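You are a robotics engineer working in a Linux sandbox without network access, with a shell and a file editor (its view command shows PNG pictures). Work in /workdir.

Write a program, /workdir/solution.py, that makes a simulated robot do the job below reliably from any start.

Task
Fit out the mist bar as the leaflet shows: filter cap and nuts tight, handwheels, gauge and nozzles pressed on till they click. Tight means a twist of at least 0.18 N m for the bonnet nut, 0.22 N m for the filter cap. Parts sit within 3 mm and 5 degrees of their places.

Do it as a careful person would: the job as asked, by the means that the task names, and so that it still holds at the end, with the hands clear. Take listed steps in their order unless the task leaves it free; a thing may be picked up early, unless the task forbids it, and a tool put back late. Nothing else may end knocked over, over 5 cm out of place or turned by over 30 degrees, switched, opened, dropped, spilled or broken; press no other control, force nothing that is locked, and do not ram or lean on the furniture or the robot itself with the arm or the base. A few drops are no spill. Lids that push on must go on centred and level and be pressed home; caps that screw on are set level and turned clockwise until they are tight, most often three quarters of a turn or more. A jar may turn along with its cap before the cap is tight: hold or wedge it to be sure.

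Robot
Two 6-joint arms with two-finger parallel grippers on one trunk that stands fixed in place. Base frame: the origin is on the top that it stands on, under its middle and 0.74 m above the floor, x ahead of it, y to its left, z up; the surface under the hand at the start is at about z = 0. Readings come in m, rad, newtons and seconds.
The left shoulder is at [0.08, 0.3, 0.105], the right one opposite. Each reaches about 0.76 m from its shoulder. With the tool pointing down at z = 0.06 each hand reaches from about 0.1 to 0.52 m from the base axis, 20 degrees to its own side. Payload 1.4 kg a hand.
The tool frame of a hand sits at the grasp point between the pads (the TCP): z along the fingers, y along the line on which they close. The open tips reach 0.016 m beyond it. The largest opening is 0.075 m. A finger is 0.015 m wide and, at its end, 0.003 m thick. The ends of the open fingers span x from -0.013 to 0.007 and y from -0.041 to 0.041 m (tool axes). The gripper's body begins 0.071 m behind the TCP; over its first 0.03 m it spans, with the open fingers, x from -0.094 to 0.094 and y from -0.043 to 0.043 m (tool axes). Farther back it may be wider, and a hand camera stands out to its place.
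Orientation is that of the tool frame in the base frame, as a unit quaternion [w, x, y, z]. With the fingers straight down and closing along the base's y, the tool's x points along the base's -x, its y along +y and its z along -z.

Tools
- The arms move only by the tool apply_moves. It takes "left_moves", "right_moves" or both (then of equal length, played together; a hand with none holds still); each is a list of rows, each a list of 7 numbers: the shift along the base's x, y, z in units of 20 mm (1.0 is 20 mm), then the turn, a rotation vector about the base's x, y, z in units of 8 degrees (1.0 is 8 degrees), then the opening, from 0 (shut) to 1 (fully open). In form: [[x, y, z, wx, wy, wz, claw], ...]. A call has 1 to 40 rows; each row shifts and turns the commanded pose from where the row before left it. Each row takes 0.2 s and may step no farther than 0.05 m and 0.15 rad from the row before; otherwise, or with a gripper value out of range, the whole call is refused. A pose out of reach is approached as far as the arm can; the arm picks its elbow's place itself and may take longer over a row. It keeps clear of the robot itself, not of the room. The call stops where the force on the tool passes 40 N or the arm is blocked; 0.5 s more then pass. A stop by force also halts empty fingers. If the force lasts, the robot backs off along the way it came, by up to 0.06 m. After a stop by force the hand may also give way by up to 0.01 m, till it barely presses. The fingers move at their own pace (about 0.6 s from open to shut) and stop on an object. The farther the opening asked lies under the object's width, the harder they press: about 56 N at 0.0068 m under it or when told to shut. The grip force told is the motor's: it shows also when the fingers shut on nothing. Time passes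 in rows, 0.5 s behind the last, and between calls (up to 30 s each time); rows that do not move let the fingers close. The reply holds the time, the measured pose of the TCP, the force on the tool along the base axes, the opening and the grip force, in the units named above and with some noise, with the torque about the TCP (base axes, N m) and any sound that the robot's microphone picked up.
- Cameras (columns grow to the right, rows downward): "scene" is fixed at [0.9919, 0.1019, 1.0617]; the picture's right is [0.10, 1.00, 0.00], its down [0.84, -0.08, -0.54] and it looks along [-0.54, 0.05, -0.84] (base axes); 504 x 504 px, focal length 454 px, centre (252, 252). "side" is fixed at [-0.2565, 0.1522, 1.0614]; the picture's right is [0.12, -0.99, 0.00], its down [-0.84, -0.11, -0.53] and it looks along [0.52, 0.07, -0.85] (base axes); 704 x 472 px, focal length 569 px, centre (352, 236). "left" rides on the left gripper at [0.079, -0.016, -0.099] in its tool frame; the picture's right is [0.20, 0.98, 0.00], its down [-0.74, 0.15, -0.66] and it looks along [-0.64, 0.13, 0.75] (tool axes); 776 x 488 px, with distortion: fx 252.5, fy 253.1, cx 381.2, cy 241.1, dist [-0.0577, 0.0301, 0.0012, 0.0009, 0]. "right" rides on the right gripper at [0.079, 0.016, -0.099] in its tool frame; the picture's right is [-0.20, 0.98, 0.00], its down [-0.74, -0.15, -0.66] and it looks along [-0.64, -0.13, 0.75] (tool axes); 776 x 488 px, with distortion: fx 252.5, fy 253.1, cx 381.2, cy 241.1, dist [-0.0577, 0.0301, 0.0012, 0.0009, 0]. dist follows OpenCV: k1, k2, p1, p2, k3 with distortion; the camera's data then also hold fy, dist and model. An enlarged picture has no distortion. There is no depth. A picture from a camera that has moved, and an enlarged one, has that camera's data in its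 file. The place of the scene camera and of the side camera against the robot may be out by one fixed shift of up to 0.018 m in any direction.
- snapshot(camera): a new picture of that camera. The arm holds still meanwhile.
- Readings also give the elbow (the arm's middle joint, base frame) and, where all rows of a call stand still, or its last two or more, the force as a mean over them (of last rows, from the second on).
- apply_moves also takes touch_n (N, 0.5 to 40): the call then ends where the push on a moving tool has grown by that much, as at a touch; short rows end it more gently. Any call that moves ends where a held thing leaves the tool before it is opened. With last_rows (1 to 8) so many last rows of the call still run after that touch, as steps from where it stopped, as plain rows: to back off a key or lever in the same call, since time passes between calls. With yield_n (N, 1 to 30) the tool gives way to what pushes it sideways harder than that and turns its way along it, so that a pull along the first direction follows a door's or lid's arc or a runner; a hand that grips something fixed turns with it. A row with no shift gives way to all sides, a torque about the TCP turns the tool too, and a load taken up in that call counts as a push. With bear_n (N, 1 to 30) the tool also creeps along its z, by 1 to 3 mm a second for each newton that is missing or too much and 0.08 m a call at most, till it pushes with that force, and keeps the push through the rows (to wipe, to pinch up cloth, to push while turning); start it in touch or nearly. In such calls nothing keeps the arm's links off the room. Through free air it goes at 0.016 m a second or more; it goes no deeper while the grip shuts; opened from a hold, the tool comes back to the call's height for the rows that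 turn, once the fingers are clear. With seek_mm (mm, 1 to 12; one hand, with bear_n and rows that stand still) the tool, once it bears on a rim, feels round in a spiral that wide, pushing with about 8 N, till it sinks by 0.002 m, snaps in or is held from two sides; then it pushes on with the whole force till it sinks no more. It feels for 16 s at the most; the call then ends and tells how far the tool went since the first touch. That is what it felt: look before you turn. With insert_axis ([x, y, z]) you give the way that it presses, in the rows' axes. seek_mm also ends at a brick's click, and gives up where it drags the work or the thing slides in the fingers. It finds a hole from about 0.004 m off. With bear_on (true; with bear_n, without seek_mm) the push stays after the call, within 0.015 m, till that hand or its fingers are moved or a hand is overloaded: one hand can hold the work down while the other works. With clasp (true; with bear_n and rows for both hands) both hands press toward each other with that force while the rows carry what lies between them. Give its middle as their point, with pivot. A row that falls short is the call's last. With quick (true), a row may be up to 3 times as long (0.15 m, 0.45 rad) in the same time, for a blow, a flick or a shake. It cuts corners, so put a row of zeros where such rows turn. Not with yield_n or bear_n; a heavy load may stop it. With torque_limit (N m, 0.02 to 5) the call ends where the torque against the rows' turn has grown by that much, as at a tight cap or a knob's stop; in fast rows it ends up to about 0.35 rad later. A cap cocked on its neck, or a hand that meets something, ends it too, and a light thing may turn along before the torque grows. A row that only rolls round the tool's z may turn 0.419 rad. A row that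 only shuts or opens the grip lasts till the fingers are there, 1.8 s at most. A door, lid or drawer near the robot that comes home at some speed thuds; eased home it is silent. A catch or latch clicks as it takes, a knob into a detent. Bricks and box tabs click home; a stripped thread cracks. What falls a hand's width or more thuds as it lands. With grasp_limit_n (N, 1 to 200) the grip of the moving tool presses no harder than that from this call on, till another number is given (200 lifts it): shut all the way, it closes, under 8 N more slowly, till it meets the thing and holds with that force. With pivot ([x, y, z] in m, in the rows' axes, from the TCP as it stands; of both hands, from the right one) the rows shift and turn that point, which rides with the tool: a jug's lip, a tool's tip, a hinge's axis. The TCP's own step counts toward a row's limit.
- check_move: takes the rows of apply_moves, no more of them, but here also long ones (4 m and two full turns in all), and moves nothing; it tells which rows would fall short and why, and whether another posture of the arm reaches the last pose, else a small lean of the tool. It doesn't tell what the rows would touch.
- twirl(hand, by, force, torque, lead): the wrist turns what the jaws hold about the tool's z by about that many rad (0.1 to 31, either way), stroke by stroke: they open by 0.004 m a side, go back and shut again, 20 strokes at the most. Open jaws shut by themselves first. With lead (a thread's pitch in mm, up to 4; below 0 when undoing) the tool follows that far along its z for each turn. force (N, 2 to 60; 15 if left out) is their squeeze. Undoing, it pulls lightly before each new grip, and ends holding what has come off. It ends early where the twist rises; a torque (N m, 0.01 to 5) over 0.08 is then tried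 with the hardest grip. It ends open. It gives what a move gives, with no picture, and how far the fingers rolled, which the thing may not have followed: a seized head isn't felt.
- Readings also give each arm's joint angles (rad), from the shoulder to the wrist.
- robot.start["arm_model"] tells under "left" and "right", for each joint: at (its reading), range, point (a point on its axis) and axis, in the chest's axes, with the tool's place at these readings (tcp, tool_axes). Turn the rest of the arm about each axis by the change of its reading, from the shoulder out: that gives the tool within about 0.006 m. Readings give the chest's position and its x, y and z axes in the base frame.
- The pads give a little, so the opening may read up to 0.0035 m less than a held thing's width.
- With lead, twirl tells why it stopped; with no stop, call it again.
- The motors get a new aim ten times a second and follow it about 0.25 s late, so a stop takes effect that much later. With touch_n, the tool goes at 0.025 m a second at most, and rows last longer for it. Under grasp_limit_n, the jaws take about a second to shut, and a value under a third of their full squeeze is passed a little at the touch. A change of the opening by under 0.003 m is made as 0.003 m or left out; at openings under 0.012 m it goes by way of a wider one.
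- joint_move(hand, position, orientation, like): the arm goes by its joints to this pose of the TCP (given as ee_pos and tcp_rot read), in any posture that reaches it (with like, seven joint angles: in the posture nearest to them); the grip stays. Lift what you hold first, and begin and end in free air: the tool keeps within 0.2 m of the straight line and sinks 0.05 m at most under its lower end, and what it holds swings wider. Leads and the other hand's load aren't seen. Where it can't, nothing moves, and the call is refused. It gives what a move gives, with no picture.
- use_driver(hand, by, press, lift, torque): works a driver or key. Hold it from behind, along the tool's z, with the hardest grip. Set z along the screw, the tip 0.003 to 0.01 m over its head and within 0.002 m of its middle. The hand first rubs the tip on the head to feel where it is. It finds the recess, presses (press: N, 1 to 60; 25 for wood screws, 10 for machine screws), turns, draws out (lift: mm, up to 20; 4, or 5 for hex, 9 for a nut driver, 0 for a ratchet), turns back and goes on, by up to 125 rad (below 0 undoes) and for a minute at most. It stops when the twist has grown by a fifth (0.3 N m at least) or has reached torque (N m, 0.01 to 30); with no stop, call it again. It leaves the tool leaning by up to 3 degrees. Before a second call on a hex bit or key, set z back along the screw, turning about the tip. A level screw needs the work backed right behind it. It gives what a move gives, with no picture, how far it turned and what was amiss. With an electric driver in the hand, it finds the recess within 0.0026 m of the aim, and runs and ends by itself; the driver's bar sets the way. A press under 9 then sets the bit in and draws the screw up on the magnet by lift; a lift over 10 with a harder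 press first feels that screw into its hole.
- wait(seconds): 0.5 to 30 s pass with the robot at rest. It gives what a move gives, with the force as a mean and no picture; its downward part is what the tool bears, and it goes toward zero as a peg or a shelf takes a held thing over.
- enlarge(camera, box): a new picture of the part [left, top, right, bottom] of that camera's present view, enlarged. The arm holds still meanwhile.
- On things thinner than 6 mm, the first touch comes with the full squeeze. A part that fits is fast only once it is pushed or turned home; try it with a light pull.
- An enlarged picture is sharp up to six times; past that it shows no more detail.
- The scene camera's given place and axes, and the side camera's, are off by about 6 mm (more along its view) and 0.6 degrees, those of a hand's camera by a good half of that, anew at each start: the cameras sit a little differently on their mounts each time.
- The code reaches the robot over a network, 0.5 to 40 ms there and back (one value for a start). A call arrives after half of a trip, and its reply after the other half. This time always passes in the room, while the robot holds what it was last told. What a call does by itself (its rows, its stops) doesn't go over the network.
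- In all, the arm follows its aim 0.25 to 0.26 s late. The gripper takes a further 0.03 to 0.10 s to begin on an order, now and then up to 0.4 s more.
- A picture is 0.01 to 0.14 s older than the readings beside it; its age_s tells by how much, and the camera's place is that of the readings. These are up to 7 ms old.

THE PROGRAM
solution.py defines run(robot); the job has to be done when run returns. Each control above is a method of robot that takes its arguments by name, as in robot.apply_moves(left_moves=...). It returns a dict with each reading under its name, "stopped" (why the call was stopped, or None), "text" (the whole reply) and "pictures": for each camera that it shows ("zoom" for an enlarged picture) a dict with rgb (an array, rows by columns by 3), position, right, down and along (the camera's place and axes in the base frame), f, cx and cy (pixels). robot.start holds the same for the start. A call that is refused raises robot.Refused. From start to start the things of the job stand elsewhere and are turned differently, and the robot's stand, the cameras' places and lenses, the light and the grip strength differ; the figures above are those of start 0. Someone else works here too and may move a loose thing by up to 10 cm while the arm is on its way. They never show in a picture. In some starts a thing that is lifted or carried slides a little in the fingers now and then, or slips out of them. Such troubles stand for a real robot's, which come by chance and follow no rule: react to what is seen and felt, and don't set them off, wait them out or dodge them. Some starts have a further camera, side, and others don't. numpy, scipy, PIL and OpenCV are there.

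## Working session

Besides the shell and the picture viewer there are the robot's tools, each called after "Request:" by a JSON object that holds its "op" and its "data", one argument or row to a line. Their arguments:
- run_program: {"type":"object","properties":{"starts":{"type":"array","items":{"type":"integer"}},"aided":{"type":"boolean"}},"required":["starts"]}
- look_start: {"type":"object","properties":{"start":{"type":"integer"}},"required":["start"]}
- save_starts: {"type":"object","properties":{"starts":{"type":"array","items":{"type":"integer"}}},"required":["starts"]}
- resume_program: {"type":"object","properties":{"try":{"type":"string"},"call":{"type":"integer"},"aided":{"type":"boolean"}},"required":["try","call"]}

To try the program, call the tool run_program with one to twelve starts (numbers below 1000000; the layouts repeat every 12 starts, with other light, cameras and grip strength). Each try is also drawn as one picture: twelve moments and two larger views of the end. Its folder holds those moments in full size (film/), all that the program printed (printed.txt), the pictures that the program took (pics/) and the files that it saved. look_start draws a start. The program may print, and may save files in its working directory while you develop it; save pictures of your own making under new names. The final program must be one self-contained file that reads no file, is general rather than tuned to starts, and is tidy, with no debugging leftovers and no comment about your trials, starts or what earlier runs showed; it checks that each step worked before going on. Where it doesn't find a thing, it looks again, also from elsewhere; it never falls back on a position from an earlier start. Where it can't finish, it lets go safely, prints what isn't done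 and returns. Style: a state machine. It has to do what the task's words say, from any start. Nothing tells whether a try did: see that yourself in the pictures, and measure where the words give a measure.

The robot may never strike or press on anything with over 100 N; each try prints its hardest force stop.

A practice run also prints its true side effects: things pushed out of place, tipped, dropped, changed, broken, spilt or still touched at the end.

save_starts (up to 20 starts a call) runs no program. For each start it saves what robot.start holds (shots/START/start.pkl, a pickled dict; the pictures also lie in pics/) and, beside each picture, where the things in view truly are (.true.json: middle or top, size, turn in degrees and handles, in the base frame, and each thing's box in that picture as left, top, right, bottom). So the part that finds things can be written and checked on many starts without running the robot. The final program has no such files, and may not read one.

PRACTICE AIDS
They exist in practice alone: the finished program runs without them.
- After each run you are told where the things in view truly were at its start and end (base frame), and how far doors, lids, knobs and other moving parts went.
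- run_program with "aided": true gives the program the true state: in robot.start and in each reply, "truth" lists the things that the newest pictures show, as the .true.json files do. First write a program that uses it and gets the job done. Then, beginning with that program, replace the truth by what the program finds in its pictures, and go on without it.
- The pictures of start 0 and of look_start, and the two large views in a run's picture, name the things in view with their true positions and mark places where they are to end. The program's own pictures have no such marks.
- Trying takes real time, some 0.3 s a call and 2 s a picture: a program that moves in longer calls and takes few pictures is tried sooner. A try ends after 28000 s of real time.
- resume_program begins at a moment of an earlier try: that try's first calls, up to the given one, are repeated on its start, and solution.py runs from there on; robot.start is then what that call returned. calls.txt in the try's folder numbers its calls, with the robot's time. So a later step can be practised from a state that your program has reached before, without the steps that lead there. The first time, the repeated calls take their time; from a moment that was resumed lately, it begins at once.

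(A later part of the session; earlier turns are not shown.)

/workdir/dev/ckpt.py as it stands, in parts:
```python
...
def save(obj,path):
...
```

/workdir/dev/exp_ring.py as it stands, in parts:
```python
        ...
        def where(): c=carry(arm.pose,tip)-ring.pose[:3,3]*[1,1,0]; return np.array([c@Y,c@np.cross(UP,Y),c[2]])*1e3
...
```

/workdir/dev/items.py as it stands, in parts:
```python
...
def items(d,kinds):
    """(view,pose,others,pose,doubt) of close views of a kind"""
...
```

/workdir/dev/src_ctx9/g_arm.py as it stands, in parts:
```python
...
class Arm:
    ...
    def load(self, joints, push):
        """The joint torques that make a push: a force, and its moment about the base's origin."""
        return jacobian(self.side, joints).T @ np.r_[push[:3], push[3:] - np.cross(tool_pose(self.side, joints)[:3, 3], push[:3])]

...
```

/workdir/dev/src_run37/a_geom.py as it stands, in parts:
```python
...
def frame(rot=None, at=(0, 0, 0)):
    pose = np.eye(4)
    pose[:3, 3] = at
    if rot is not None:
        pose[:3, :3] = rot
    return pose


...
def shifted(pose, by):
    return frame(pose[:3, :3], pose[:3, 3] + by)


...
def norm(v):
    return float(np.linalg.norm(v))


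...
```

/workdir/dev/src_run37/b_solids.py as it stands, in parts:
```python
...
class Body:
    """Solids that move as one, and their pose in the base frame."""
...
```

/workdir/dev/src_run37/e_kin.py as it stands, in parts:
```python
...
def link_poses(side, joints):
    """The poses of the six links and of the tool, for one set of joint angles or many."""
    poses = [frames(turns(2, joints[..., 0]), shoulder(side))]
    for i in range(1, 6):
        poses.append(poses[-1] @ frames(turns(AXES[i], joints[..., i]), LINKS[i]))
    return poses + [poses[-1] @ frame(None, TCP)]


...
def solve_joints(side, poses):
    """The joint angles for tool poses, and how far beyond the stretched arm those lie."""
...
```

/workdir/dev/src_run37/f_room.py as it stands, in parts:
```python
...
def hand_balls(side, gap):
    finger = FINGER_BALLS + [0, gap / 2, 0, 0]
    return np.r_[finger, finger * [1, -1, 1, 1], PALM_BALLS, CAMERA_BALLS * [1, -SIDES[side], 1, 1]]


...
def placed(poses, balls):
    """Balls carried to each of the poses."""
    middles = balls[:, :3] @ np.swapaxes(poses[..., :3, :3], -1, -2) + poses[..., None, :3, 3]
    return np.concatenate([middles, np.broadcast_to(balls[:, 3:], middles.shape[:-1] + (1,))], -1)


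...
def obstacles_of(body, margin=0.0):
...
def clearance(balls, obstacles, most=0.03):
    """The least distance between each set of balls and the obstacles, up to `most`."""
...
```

View /workdir/v/m.png

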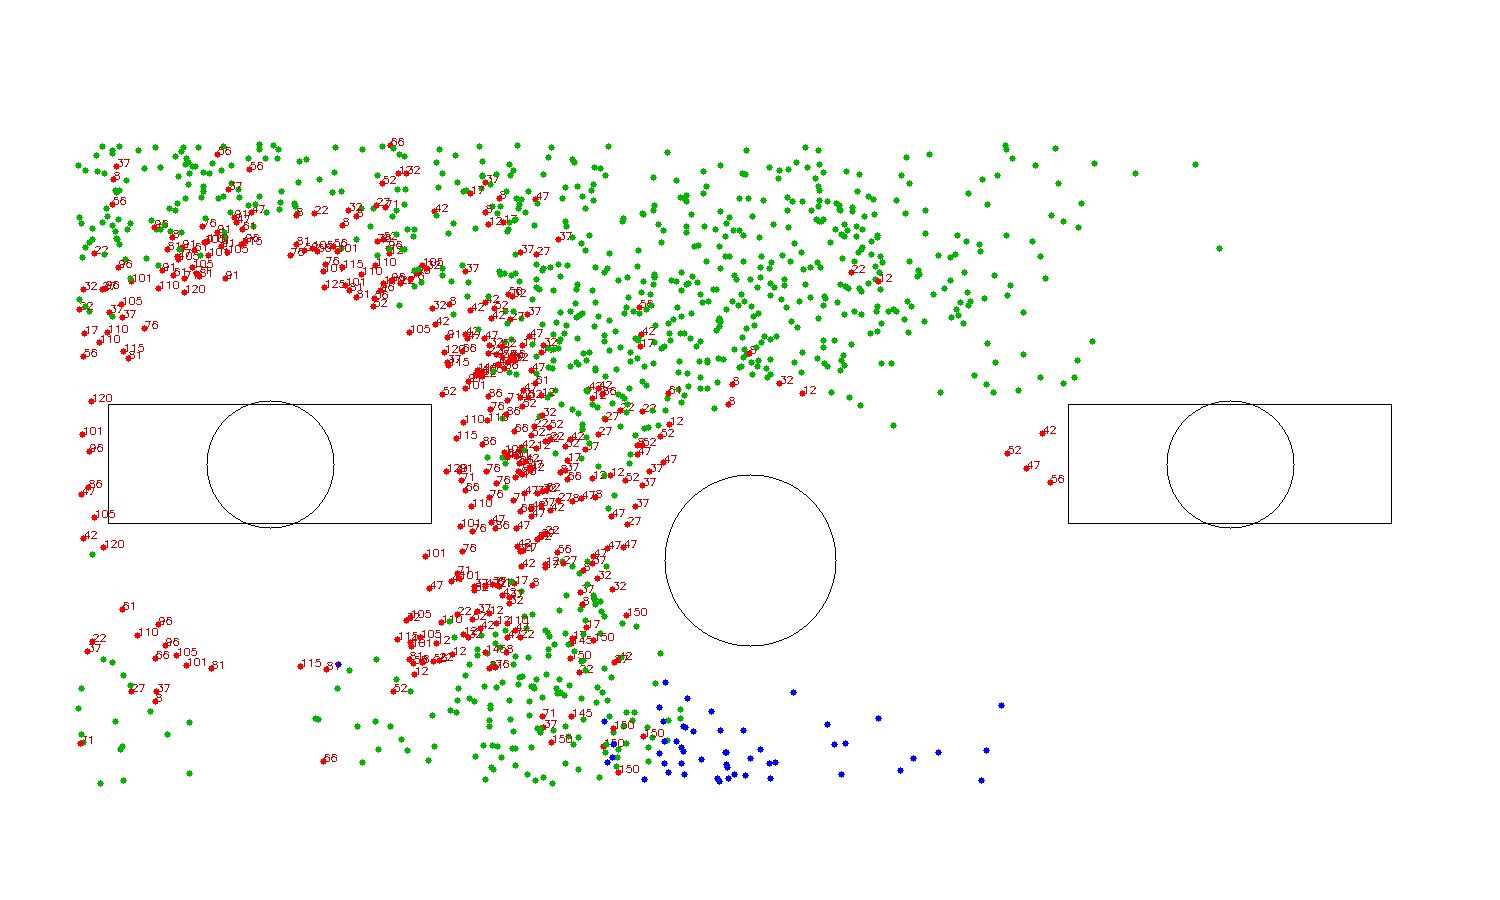

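```bash
cd /workdir/dev; cat > t79.py <<'EOF'
from lib import *
data=pickle.load(open('probe.pkl','rb'))
M=np.diag([1,-1,1,1.])
B=[];G=[]
for d in data:
    if 'other arm' in d['why'] or 'joint' in d['why']: continue
    P=d['poses']
    if d['side']=='right': P=M@P@M
    b=d['bad'][0] if d['bad'] else 0
    if b==0: G+=[P[-1],P[-8],P[-16],P[5]]
    elif b>6:
        B.append(shifted(P[b-1],[0,0,.0025])); G+=[P[5]]
B=np.array(B);G=np.array(G); pickle.dump((B,G),open('bg.pkl','wb'))
if __name__=='__main__':
    nf=2*len(FINGER_BALLS); npalm=len(PALM_BALLS)
    hb=hand_balls('left',.03)
    bodies=dict(foot=obstacles_of(Body(ARM_FOOT[:1],frame(None,(.06,.3,0)))),base=obstacles_of(Body(ARM_FOOT[1:],frame(None,(.06,.3,0)))),stand=obstacles_of(Body(STAND,np.eye(4))),ofoot=obstacles_of(Body(ARM_FOOT,frame(None,(.06,-.3,0)))))
    def table(P):
        q=solve_joints('left',P)[0]; H=placed(P,hb); out={}
        for n,ob in bodies.items():
            for m,sl in dict(fin=slice(0,nf),palm=slice(nf,nf+npalm),cam=slice(nf+npalm,None)).items(): out[n+'-'+m]=clearance(H[:,sl],ob,.2)
        links=link_poses('left',q)
        local=(H[...,:3]-links[1][...,None,:3,3])@links[1][...,:3,:3]; local[...,2]-=np.clip(local[...,2],0,.26); own=np.linalg.norm(local,axis=-1)-H[...,3]-.046
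        for m,sl in dict(fin=slice(0,nf),palm=slice(nf,nf+npalm),cam=slice(nf+npalm,None)).items(): out['upper-'+m]=own[:,sl].min(1)
        for i,b in ARM_BALLS: out['stand-l%d'%i]=clearance(placed(links[i],b),bodies['stand'],.2)
        return out
    tb,tg=table(B),table(G)
    for k in tb: print(k,'good low',np.round(np.sort(tg[k])[[0,1,2,4,8,16]]*1e3),'bad low',np.round(np.sort(tb[k])[[0,2,8,16,32,64]]*1e3))
    keys=list(tb); D=np.array([tb[k]-np.sort(tg[k])[1] for k in keys]); 
    for k in range(len(keys)):
        m=D.argmin(0)==k
        if m.any(): print(keys[k],m.sum(),np.round(np.percentile(D[k][m],[0,25,50,75,100])*1e3))
EOF
python t79.py
```

```text
foot-fin good low [ 9. 12. 13. 19. 22. 26.] bad low [14. 19. 24. 33. 37. 42.]
foot-palm good low [22. 24. 26. 27. 31. 35.] bad low [37. 42. 49. 54. 58. 67.]
foot-cam good low [ 7. 11. 13. 14. 18. 22.] bad low [21. 22. 29. 32. 33. 66.]
base-fin good low [33. 33. 37. 39. 41. 44.] bad low [22. 26. 32. 36. 39. 43.]
base-palm good low [30. 31. 33. 34. 37. 39.] bad low [21. 26. 33. 38. 41. 46.]
base-cam good low [20. 20. 21. 24. 24. 27.] bad low [15. 16. 18. 21. 26. 32.]
stand-fin good low [ 3.  7.  7.  9. 12. 14.] bad low [ 1.  2. 10. 14. 27. 45.]
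stand-palm good low [ 7. 12. 14. 14. 16. 19.] bad low [14. 16. 25. 32. 41. 57.]
stand-cam good low [ 3.  4.  5.  7. 10. 16.] bad low [  2.  28.  60.  77. 106. 125.]
ofoot-fin good low [ 5.  6.  7.  9. 16. 29.] bad low [ 13.  28. 163. 200. 200. 200.]
ofoot-palm good low [18. 34. 47. 50. 57. 62.] bad low [ 62.  94. 198. 200. 200. 200.]
ofoot-cam good low [33. 36. 53. 66. 76. 92.] bad low [114. 126. 200. 200. 200. 200.]
upper-fin good low [10. 11. 13. 19. 21. 23.] bad low [-2. -1.  5.  8. 12. 15.]
upper-palm good low [ 5.  6.  7. 10. 13. 16.] bad low [-4.  0.  6. 11. 15. 18.]
upper-cam good low [1. 2. 4. 4. 5. 7.] bad low [-7. -4. -1.  1.  3. 15.]
stand-l1 good low [60. 60. 66. 78. 83. 93.] bad low [ 49.  55.  88. 108. 140. 200.]
stand-l2 good low [34. 34. 34. 34. 37. 39.] bad low [ 39.  49.  64.  86. 109. 126.]
stand-l3 good low [19. 21. 28. 35. 35. 37.] bad low [ 40.  48.  59.  74.  91. 110.]
foot-fin 26 [ 4. 19. 27. 31. 37.]
foot-cam 22 [10. 17. 21. 22. 23.]
base-fin 6 [ 4.  5. 15. 23. 24.]
base-palm 25 [-7.  8. 13. 20. 28.]
base-cam 35 [-5.  0.  7. 14. 26.]
stand-fin 34 [-6.  2. 10. 14. 37.]
stand-palm 5 [ 2.  3. 17. 25. 30.]
stand-cam 2 [-3. -2. -2. -2. -2.]
ofoot-fin 1 [7. 7. 7. 7. 7.]
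upper-fin 121 [-13.   1.   4.   7.  31.]
upper-palm 32 [-10.   7.  13.  23.  34.]
upper-cam 39 [-9. -2. -1.  2. 23.]
stand-l1 3 [-11.  -9.  -6.  -3.  -0.]
stand-l2 6 [ 5. 10. 17. 20. 27.]
```

```bash
cd /workdir/dev; cat > t80.py <<'EOF'
from lib import *
B,G=pickle.load(open('bg.pkl','rb'))
# look at boundary samples near the foot's end, far from upper arm: which tool point explains them?
from t79 import *
hb=hand_balls('left',.03)
q=solve_joints('left',B)[0]; links=link_poses('left',q); H=placed(B,hb)
local=(H[...,:3]-links[1][...,None,:3,3])@links[1][...,:3,:3]; local[...,2]-=np.clip(local[...,2],0,.26); own=(np.linalg.norm(local,axis=-1)-H[...,3]-.046).min(1)
st=clearance(H,obstacles_of(Body(STAND,np.eye(4))),.2); ba=clearance(H,obstacles_of(Body(ARM_FOOT[1:],frame(None,(.06,.3,0)))),.2); ft=clearance(H,obstacles_of(Body(ARM_FOOT[:1],frame(None,(.06,.3,0)))),.2)
m=(own>.035)&(ba>.05)
for i in np.flatnonzero(m):
    P=B[i]; print(np.round(P[:3,3]*1e3).astype(int),'z',np.round(P[:3,2],2),'x',np.round(P[:3,0],2),'own %d st %d ba %d ft %d'%(own[i]*1e3,st[i]*1e3,ba[i]*1e3,ft[i]*1e3))
EOF
python t80.py
```

```text
[129 130  20] z [ 0.06 -0.3  -0.95] x [ 0.95  0.3  -0.04] own 48 st 53 ba 72 ft 39
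[77 56 55] z [ 0.04 -0.29 -0.96] x [-0.81  0.56 -0.2 ] own 115 st 19 ba 139 ft 115
[134 129  35] z [ 0.47 -0.3  -0.83] x [-0.87 -0.34 -0.36] own 41 st 59 ba 65 ft 40
[51 98 15] z [ 0.13 -0.14 -0.98] x [-0.66  0.73 -0.19] own 86 st 11 ba 108 ft 73
[  66 -161   55] z [-0.08 -0.43 -0.9 ] x [-0.95 -0.25  0.2 ] own 240 st 61 ba 200 ft 200
[179 -64  25] z [ 0.41 -0.59 -0.7 ] x [-0.63  0.37 -0.68] own 203 st 2 ba 200 ft 165
[ 70 143  45] z [ 0.12 -0.08 -0.99] x [-0.94  0.3  -0.14] own 39 st 71 ba 65 ft 39
[158  69  59] z [ 0.35 -0.66 -0.67] x [-0.2   0.64 -0.74] own 40 st 82 ba 58 ft 31
[109  11  10] z [ 0.08 -0.39 -0.92] x [-0.24  0.88 -0.4 ] own 95 st 9 ba 118 ft 76
[153 139  40] z [ 0.09 -0.33 -0.94] x [0.97 0.23 0.01] own 38 st 80 ba 64 ft 49
[55 63 40] z [-0.22 -0.52 -0.83] x [ 0.92 -0.39 -0.  ] own 59 st 5 ba 87 ft 62
[ 84 134  25] z [-0.25 -0.29 -0.92] x [ 0.64  0.67 -0.38] own 39 st 50 ba 58 ft 41
[141  68  45] z [ 0.18 -0.77 -0.62] x [-0.64  0.39 -0.67] own 55 st 80 ba 68 ft 31
[-105  129   40] z [-0.53 -0.44 -0.73] x [ 0.82 -0.03 -0.57] own 47 st 79 ba 61 ft 27
[ 37 120  30] z [-0.19 -0.24 -0.95] x [ 0.94 -0.31 -0.11] own 43 st 49 ba 69 ft 47
[210 163  15] z [ 0.42 -0.37 -0.83] x [-0.88  0.08 -0.48] own 39 st 142 ba 52 ft 32
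[61 54 50] z [ 0.08 -0.49 -0.87] x [-0.86  0.4  -0.3 ] own 103 st 5 ba 129 ft 96
[39 96 10] z [-0.14 -0.28 -0.95] x [-0.51  0.84 -0.18] own 48 st 12 ba 70 ft 64
[ 69 103  40] z [-0.12 -0.55 -0.83] x [ 0.9   0.28 -0.32] own 49 st 44 ba 74 ft 50
[-12  96  35] z [-0.39 -0.59 -0.7 ] x [ 0.82  0.12 -0.56] own 48 st 18 ba 65 ft 22
[-62  82  45] z [-0.35 -0.59 -0.73] x [ 0.74  0.3  -0.6 ] own 46 st 27 ba 63 ft 31
[ 55 119  10] z [ 0.26 -0.14 -0.95] x [-0.95 -0.22 -0.23] own 47 st 36 ba 72 ft 41
[-33 163  15] z [-0.18 -0.12 -0.98] x [-0.71  0.7   0.04] own 41 st 29 ba 65 ft 33
[93 67 25] z [-0.08 -0.78 -0.62] x [-0.7   0.49 -0.52] own 53 st 36 ba 62 ft 24
[-17 156  30] z [-0.07 -0.34 -0.94] x [-0.34  0.89 -0.29] own 37 st 43 ba 63 ft 35
[110 -18  35] z [ 0.15 -0.78 -0.61] x [-0.08  0.61 -0.79] own 118 st 5 ba 129 ft 69
[-98 130  74] z [-0.73 -0.31 -0.6 ] x [ 0.58  0.17 -0.8 ] own 36 st 69 ba 55 ft 34
[-40 151 113] z [-0.05  0.   -1.  ] x [-0.19  0.98  0.01] own 86 st 36 ba 118 ft 98
[-15 147  20] z [ 0.11 -0.33 -0.94] x [-0.63  0.71 -0.32] own 42 st 35 ba 67 ft 35
[ 43 130  35] z [-0.28 -0.21 -0.94] x [-0.83  0.54  0.13] own 52 st 59 ba 75 ft 48
[ 16 128  25] z [-0.34 -0.13 -0.93] x [ 0.87 -0.43 -0.26] own 40 st 46 ba 66 ft 44
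[ -2 117  30] z [-0.21 -0.57 -0.8 ] x [-0.61  0.71 -0.34] own 48 st 37 ba 69 ft 38
[ 74 128  25] z [-0.07 -0.24 -0.97] x [ 0.85  0.5  -0.18] own 48 st 25 ba 68 ft 45
[226 157  10] z [ 0.4  -0.26 -0.88] x [-0.79  0.38 -0.48] own 36 st 158 ba 51 ft 29
[ 90 129  35] z [-0.05 -0.27 -0.96] x [-0.98 -0.15  0.09] own 41 st 83 ba 66 ft 45
[ 8 79 50] z [-0.08 -0.38 -0.92] x [ 0.94 -0.35  0.06] own 83 st 2 ba 109 ft 81
[ 76 125  25] z [ 0.16 -0.15 -0.98] x [-0.94 -0.33 -0.1 ] own 41 st 44 ba 67 ft 42
[192 410  25] z [ 0.24 -0.02 -0.97] x [ 0.79 -0.58  0.21] own 44 st 200 ba 68 ft 38
[180 178  40] z [ 0.44 -0.06 -0.9 ] x [0.67 0.68 0.29] own 37 st 89 ba 60 ft 41
[-52 111 148] z [-0.15 -0.22 -0.96] x [ 0.6   0.75 -0.26] own 55 st 42 ba 124 ft 158
[ 2 98 50] z [-0.21 -0.31 -0.93] x [ 0.93  0.22 -0.28] own 63 st 21 ba 84 ft 79
[97 14 10] z [-0.12 -0.63 -0.77] x [-0.05  0.77 -0.63] own 86 st 14 ba 97 ft 38
[ -7 104  10] z [ 0.23 -0.07 -0.97] x [ 0.97 -0.01  0.23] own 93 st 13 ba 119 ft 70
[-48 152  50] z [-0.56 -0.34 -0.76] x [-0.69  0.7   0.19] own 37 st 46 ba 58 ft 40
[33 72 40] z [-0.13 -0.53 -0.84] x [-0.96  0.29 -0.03] own 80 st 1 ba 106 ft 70
[104  51  64] z [ 0.12 -0.75 -0.65] x [ 0.09  0.66 -0.74] own 38 st 35 ba 57 ft 33
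[104 -33  15] z [-0.02 -0.7  -0.72] x [-0.29  0.69 -0.66] own 131 st 3 ba 145 ft 86
[-64  84  30] z [-0.5  -0.41 -0.77] x [ 0.68  0.37 -0.64] own 56 st 19 ba 71 ft 28
[-16 136  10] z [-0.1  -0.51 -0.85] x [-0.29  0.84 -0.47] own 44 st 41 ba 57 ft 28
[78 95 30] z [ 0.21 -0.67 -0.71] x [-0.44  0.59 -0.68] own 43 st 45 ba 50 ft 20
[  79 -183   45] z [-0.09 -0.69 -0.71] x [-0.9   0.36 -0.24] own 254 st 31 ba 200 ft 200
[71 70 10] z [-0.02 -0.46 -0.89] x [-0.34  0.84 -0.43] own 42 st 17 ba 61 ft 37
[  48 -188   59] z [-0.17 -0.31 -0.94] x [-0.98 -0.07  0.2 ] own 228 st 89 ba 200 ft 200
[  57 -173   50] z [-0.09 -0.58 -0.81] x [-0.84  0.48 -0.25] own 251 st 27 ba 200 ft 200
[84 51 15] z [-0.01 -0.28 -0.96] x [-0.52  0.82 -0.24] own 80 st 13 ba 104 ft 82
[22 77 30] z [-0.4  -0.59 -0.71] x [-0.87  0.49  0.08] own 73 st 1 ba 94 ft 55
[ 52 147  74] z [ 0.03 -0.09 -1.  ] x [-0.97  0.22 -0.05] own 38 st 76 ba 64 ft 50
[133  68  20] z [ 0.1  -0.66 -0.75] x [-0.66  0.51 -0.55] own 56 st 69 ba 70 ft 31
[-58 165 148] z [-0.23  0.09 -0.97] x [0.26 0.97 0.03] own 53 st 40 ba 128 ft 130
[27 87 50] z [ 0.04 -0.4  -0.91] x [-0.91  0.36 -0.2 ] own 75 st 14 ba 101 ft 79
[-68 163  84] z [-0.19  0.04 -0.98] x [-0.22  0.97  0.08] own 78 st 39 ba 104 ft 94
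[ 38 105  50] z [-0.14 -0.57 -0.81] x [-0.99  0.11  0.09] own 42 st 33 ba 68 ft 53
[47 67 40] z [-0.15 -0.57 -0.81] x [ 0.98  0.03 -0.2 ] own 70 st 4 ba 98 ft 70
[ 27 137  50] z [-0.28 -0.36 -0.89] x [-0.74  0.67 -0.04] own 37 st 59 ba 63 ft 48
[ 34 130  40] z [ 0.11 -0.33 -0.94] x [0.99 0.06 0.1 ] own 40 st 56 ba 65 ft 47
[ 62 114  20] z [-0.22 -0.31 -0.92] x [ 0.86  0.38 -0.34] own 54 st 23 ba 79 ft 47
[50 78 55] z [-0.03 -0.19 -0.98] x [-0.97  0.23 -0.02] own 97 st 16 ba 123 ft 101
[129   0  10] z [ 0.38 -0.7  -0.61] x [-0.42  0.46 -0.79] own 122 st 12 ba 140 ft 77
[225 134  50] z [ 0.55 -0.49 -0.68] x [-0.69  0.19 -0.7 ] own 46 st 142 ba 62 ft 31
[-19  86  35] z [-0.16 -0.61 -0.77] x [ 0.98 -0.2  -0.05] own 61 st 9 ba 88 ft 54
[ 15 130  30] z [-0.17 -0.23 -0.96] x [-0.78  0.63 -0.02] own 50 st 42 ba 75 ft 46
[ -3 128  15] z [-0.18 -0.41 -0.89] x [-0.51  0.81 -0.28] own 48 st 23 ba 64 ft 34
[-98 111 148] z [-0.45 -0.25 -0.85] x [ 0.29  0.87 -0.41] own 75 st 36 ba 120 ft 178
[217 165  10] z [ 0.56 -0.37 -0.75] x [-0.83 -0.17 -0.53] own 41 st 123 ba 69 ft 24
[66 70 50] z [ 0.23 -0.53 -0.81] x [-0.74  0.44 -0.51] own 85 st 20 ba 111 ft 83
[ 7 89 50] z [-0.28 -0.39 -0.88] x [ 0.95  0.01 -0.31] own 73 st 12 ba 99 ft 74
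[125 147  15] z [ 0.11 -0.01 -0.99] x [0.61 0.79 0.06] own 44 st 42 ba 64 ft 34
[  6 142  30] z [-0.11 -0.28 -0.95] x [-0.55  0.82 -0.18] own 44 st 28 ba 68 ft 38
[242 220  15] z [ 0.63 -0.19 -0.76] x [-0.77 -0.32 -0.55] own 40 st 155 ba 58 ft 21
[174 -80  15] z [ 0.58 -0.55 -0.6 ] x [-0.8  -0.3  -0.51] own 190 st 1 ba 200 ft 183
[165 148  35] z [ 0.39  0.04 -0.92] x [0.87 0.3  0.39] own 58 st 49 ba 82 ft 45
[-59 186  15] z [-0.3  -0.21 -0.93] x [-0.35  0.93 -0.09] own 36 st 58 ba 58 ft 36
```

```bash
cd /workdir/dev; cat > t81.py <<'EOF'
from lib import *
from scipy.optimize import least_squares
B,G=pickle.load(open('bg.pkl','rb'))
P=np.r_[B,G]; nb=len(B)
q=solve_joints('left',P)[0]; links=link_poses('left',q)
def seg(p,a,b):
    d=b-a; t=np.clip(((p-a)*d).sum(-1,keepdims=True)/np.maximum((d*d).sum(-1,keepdims=True),1e-9),0,1); return np.linalg.norm(p-a-t*d,axis=-1)
def box(p,c,h):
    o=np.abs(p-c)-h; return np.linalg.norm(np.maximum(o,0),axis=-1)+np.minimum(o.max(-1),0)
hand0=np.array([[0,15,8,5],[-15,20,-20,12],[-44,20,-50,15],[-44,20,-85,30],[-85,15,-70,20],[0,15,-70,20]],float)
single0=np.array([[79,-16,-105,20],[30,-8,-115,12],[-44,0,-140,35]],float)
body0=np.array([37,101,20,20, 55,90, 50,20,200,0, 54,50,30, 10,20],float)
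def parts(x,idx):
    h=x[:24].reshape(6,4); s=x[24:36].reshape(3,4); b=x[36:]*MM
    balls=np.r_[h,h*[1,-1,1,1],s]*MM; H=placed(P[idx],balls); p,r=H[...,:3],H[...,3]
    L=links[1][idx]; loc=(p-L[:,None,:3,3])@L[:,:3,:3]
    D=[box(p,np.array([.06,.3,0]),b[:3])-b[3], box(p,np.array([.06,-.3,0]),b[:3])-b[3], seg(p,np.array([.06,.3,0]),np.array([.06,.3,b[5]]))-b[4],
       seg(loc,np.array([b[9],0,b[7]]),np.array([b[9],0,b[8]]))-b[6], seg(p,np.zeros(3),np.array([0,0,b[11]]))-b[10], seg(p,np.zeros(3),np.array([0,0,1.]))-b[12],
       seg(p,np.array([.06,-.3,b[13]]),np.array([.06,.3,b[13]]))-b[14]]
    return np.array(D)-r
x0=np.r_[hand0.ravel(),single0.ravel(),body0]
allidx=np.arange(len(P)); d=parts(x0,allidx).min((0,2)); idx=np.r_[np.arange(nb),nb+np.flatnonzero(d[nb:]<.03)]; print(len(idx))
def res(x,soft):
    D=parts(x,idx).transpose(1,0,2).reshape(len(idx),-1)*1e3; m=D.min(1); d=m-soft*np.log(np.exp(-(D-m[:,None])/soft).sum(1))
    return np.r_[d[:nb],np.minimum(d[nb:],0),(x-x0)*.05]
x=x0.copy()
for soft in (4,2,.7):
    r=least_squares(res,x,args=(soft,),loss='soft_l1',f_scale=2,max_nfev=40); x=r.x; e=r.fun
    print(soft,'boundary abs err pct',np.percentile(np.abs(e[:nb]),[50,75,90,97]).round(1),'viol',np.sort(e[nb:len(idx)])[:10].round(1))
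print(x[:36].reshape(-1,4).round(0)); print(x[36:].round(0))
D=parts(x,np.arange(nb)); import collections
print(sorted(collections.Counter(zip(D.min(2).argmin(0).tolist(),(lambda k:np.where(k<12,k%6,k-6))(D.min(0).argmin(1)).tolist())).items()))
np.save('capx.npy',x)
EOF
time python t81.py
```

```text
1341
4 boundary abs err pct [1.3 2.3 3.7 5.4] viol [-11.2  -5.1  -4.2  -4.   -3.7  -2.9  -2.9  -2.5  -2.5  -2.5]
2 boundary abs err pct [1.3 2.5 3.9 5.2] viol [-11.4  -5.5  -4.   -3.7  -3.7  -3.6  -3.2  -3.2  -2.9  -2.4]
0.7 boundary abs err pct [1.3 2.6 3.9 5.5] viol [-11.5  -5.6  -4.4  -4.2  -3.8  -3.7  -3.6  -3.   -3.   -2.8]
[[   2.   43.   10.    6.]
 [   3.   50.  -33.   12.]
 [ -85.   56.  -61.   15.]
 [ -36.   20.  -59.   50.]
 [-135.   28. -131.   -4.]
 [   7.   64.  -59.    6.]
 [  89.  -19. -119.   19.]
 [  74.  -12. -104.   15.]
 [ -34.    4. -122.   39.]]
[ 12.  85.  33.  27.  58.  91.  49.  -4. 200. -11.  50.  24.  35.  -4.  -3.]
[((0, 0), 16), ((0, 1), 42), ((0, 2), 5), ((0, 3), 31), ((0, 5), 16), ((0, 6), 35), ((0, 7), 11), ((1, 0), 4), ((2, 5), 1), ((2, 6), 8), ((2, 7), 5), ((3, 1), 15), ((3, 3), 30), ((3, 5), 63), ((3, 6), 30), ((3, 7), 7), ((3, 8), 4), ((4, 0), 11), ((4, 1), 2), ((4, 5), 1), ((4, 6), 2), ((5, 2), 6), ((5, 3), 4), ((5, 4), 3), ((5, 5), 3), ((6, 0), 2)]
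real	0m49.412s
user	0m49.098s
sys	0m0.063s
```

```bash
cd /workdir/dev; cat > t82.py <<'EOF'
from lib import *
from scipy.optimize import least_squares
B,G=pickle.load(open('bg.pkl','rb'))
P=np.r_[B,G]; nb=len(B)
def seg(p,a,b):
    d=b-a; t=np.clip(((p-a)*d).sum(-1,keepdims=True)/np.maximum((d*d).sum(-1,keepdims=True),1e-9),0,1); return np.linalg.norm(p-a-t*d,axis=-1)
def box(p,c,h):
    o=np.abs(p-c)-h; return np.linalg.norm(np.maximum(o,0),axis=-1)+np.minimum(o.max(-1),0)
def prep(P,gap):
    q=solve_joints('left',P)[0]; L=link_poses('left',q)[1]; H=placed(P,hand_balls('left',gap)); return H[...,:3],H[...,3],(H[...,:3]-L[:,None,:3,3])@L[:,:3,:3]
x0=np.array([37,101,20,20, 55,90, 50,0,200,0, 54,50,30,0,0,0],float)
nf=2*len(FINGER_BALLS); npalm=len(PALM_BALLS); grp=np.r_[np.zeros(nf,int),np.ones(npalm,int),np.full(len(CAMERA_BALLS),2)]
def parts(x,pre):
    p,r,loc=pre; b=x*MM
    D=[box(p,np.array([.06,.3,0]),b[:3])-b[3], box(p,np.array([.06,-.3,0]),b[:3])-b[3], seg(p,np.array([.06,.3,0]),np.array([.06,.3,b[5]]))-b[4],
       seg(loc,np.array([b[9],0,b[7]]),np.array([b[9],0,b[8]]))-b[6], seg(p,np.zeros(3),np.array([0,0,b[11]]))-b[10], seg(p,np.zeros(3),np.array([0,0,1.]))-b[12]]
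    return np.array(D)-r-np.r_[0,b[13:15]][grp]
if __name__=='__main__':
  for gap in (.03,.075):
    pre=prep(P,gap); d=parts(x0,pre).min((0,2)); idx=np.r_[np.arange(nb),nb+np.flatnonzero(d[nb:]<.02)]; pre=[a[idx] for a in pre]
    def res(x):
        d=parts(x,pre).min((0,2))*1e3
        return np.r_[d[:nb],np.minimum(d[nb:],0),(x-x0)*.05]
    r=least_squares(res,x0,loss='soft_l1',f_scale=2,max_nfev=25); x=r.x; e=r.fun
    print(gap,len(idx),'boundary abs err pct',np.percentile(np.abs(e[:nb]),[50,75,90,97]).round(1),'viol',np.sort(e[nb:len(idx)])[:10].round(1)); print(x.round(0))
  np.save('capx2.npy',x)
  M=np.diag([1,-1,1,1.])
  for d in pickle.load(open('chk.pkl','rb')):
    if d['bad'] and 'body' in d['why'] and d['bad'][0]>1:
        Q=d['poses'][d['bad'][0]-2:d['bad'][0]]
        if d['side']=='right': Q=M@Q@M
        print(d['s'],d['n'],'gap %d'%(d['gap']*1e3),'open',(parts(x,prep(Q,.075)).min((0,2))*1e3).round(),'asis',(parts(x,prep(Q,d['gap'])).min((0,2))*1e3).round(),parts(x,prep(Q,.075))[:,1].min(1).argmin())
EOF
time python t82.py
```

```text
0.03 825 boundary abs err pct [ 2.8  5.   8.8 12.2] viol [-12.6 -10.3  -8.9  -8.   -6.8  -6.7  -6.5  -6.2  -6.   -5.7]
[ 54. 130.  83. -16.  55.  90.  62.   9. 200.   0.  61.  64.  58.   1. -13.   0.]
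0.075 1263 boundary abs err pct [2.  3.4 4.9 7.5] viol [-6.6 -5.8 -4.8 -4.  -3.4 -2.9 -2.7 -2.7 -2.5 -2.5]
[ 52. 129.  74. -21.  58.  93.  47.  -2. 200.  -7.  57.  17.  36.   2.   2.   0.]
13 315 gap 35 open [ 3. -1.] asis [ 3. -0.] 0
13 320 gap 35 open [0. 0.] asis [1. 1.] 0
13 325 gap 35 open [3. 1.] asis [5. 1.] 3
13 331 gap 35 open [3. 1.] asis [4. 0.] 0
13 346 gap 35 open [7. 4.] asis [7. 3.] 0
13 386 gap 35 open [ -8. -10.] asis [5. 2.] 3
13 391 gap 35 open [-6. -8.] asis [6. 3.] 3
13 396 gap 35 open [-10. -11.] asis [-10. -11.] 3
13 401 gap 35 open [-1. -2.] asis [2. 1.] 0
13 407 gap 35 open [-0. -2.] asis [5. 1.] 3
13 422 gap 35 open [6. 3.] asis [6. 3.] 0
13 427 gap 35 open [-1. -4.] asis [6. 2.] 3
13 433 gap 35 open [-6. -6.] asis [ 4. -0.] 3
13 439 gap 35 open [5. 1.] asis [5. 1.] 0
13 448 gap 35 open [ 1. -2.] asis [ 0. -2.] 1
13 453 gap 35 open [6. 2.] asis [5. 3.] 1
14 682 gap 49 open [-3. -4.] asis [-3. -4.] 3
19 509 gap 35 open [ -8. -10.] asis [ -8. -10.] 3
19 1204 gap 33 open [-1. -4.] asis [-1. -4.] 0
22 193 gap 35 open [ 3. -4.] asis [12. 10.] 1
22 195 gap 35 open [ 8. -4.] asis [11.  3.] 1
23 922 gap 51 open [29. 27.] asis [26. 24.] 5
23 963 gap 51 open [-5. -6.] asis [2. 5.] 5
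23 967 gap 51 open [ -8. -25.] asis [  0. -16.] 2
23 969 gap 51 open [ 0. -7.] asis [ 4. -2.] 3
23 971 gap 51 open [ 0. -5.] asis [11.  6.] 3
23 973 gap 51 open [-0. -4.] asis [10.  7.] 3
real	0m47.294s
user	0m46.737s
sys	0m0.309s
```

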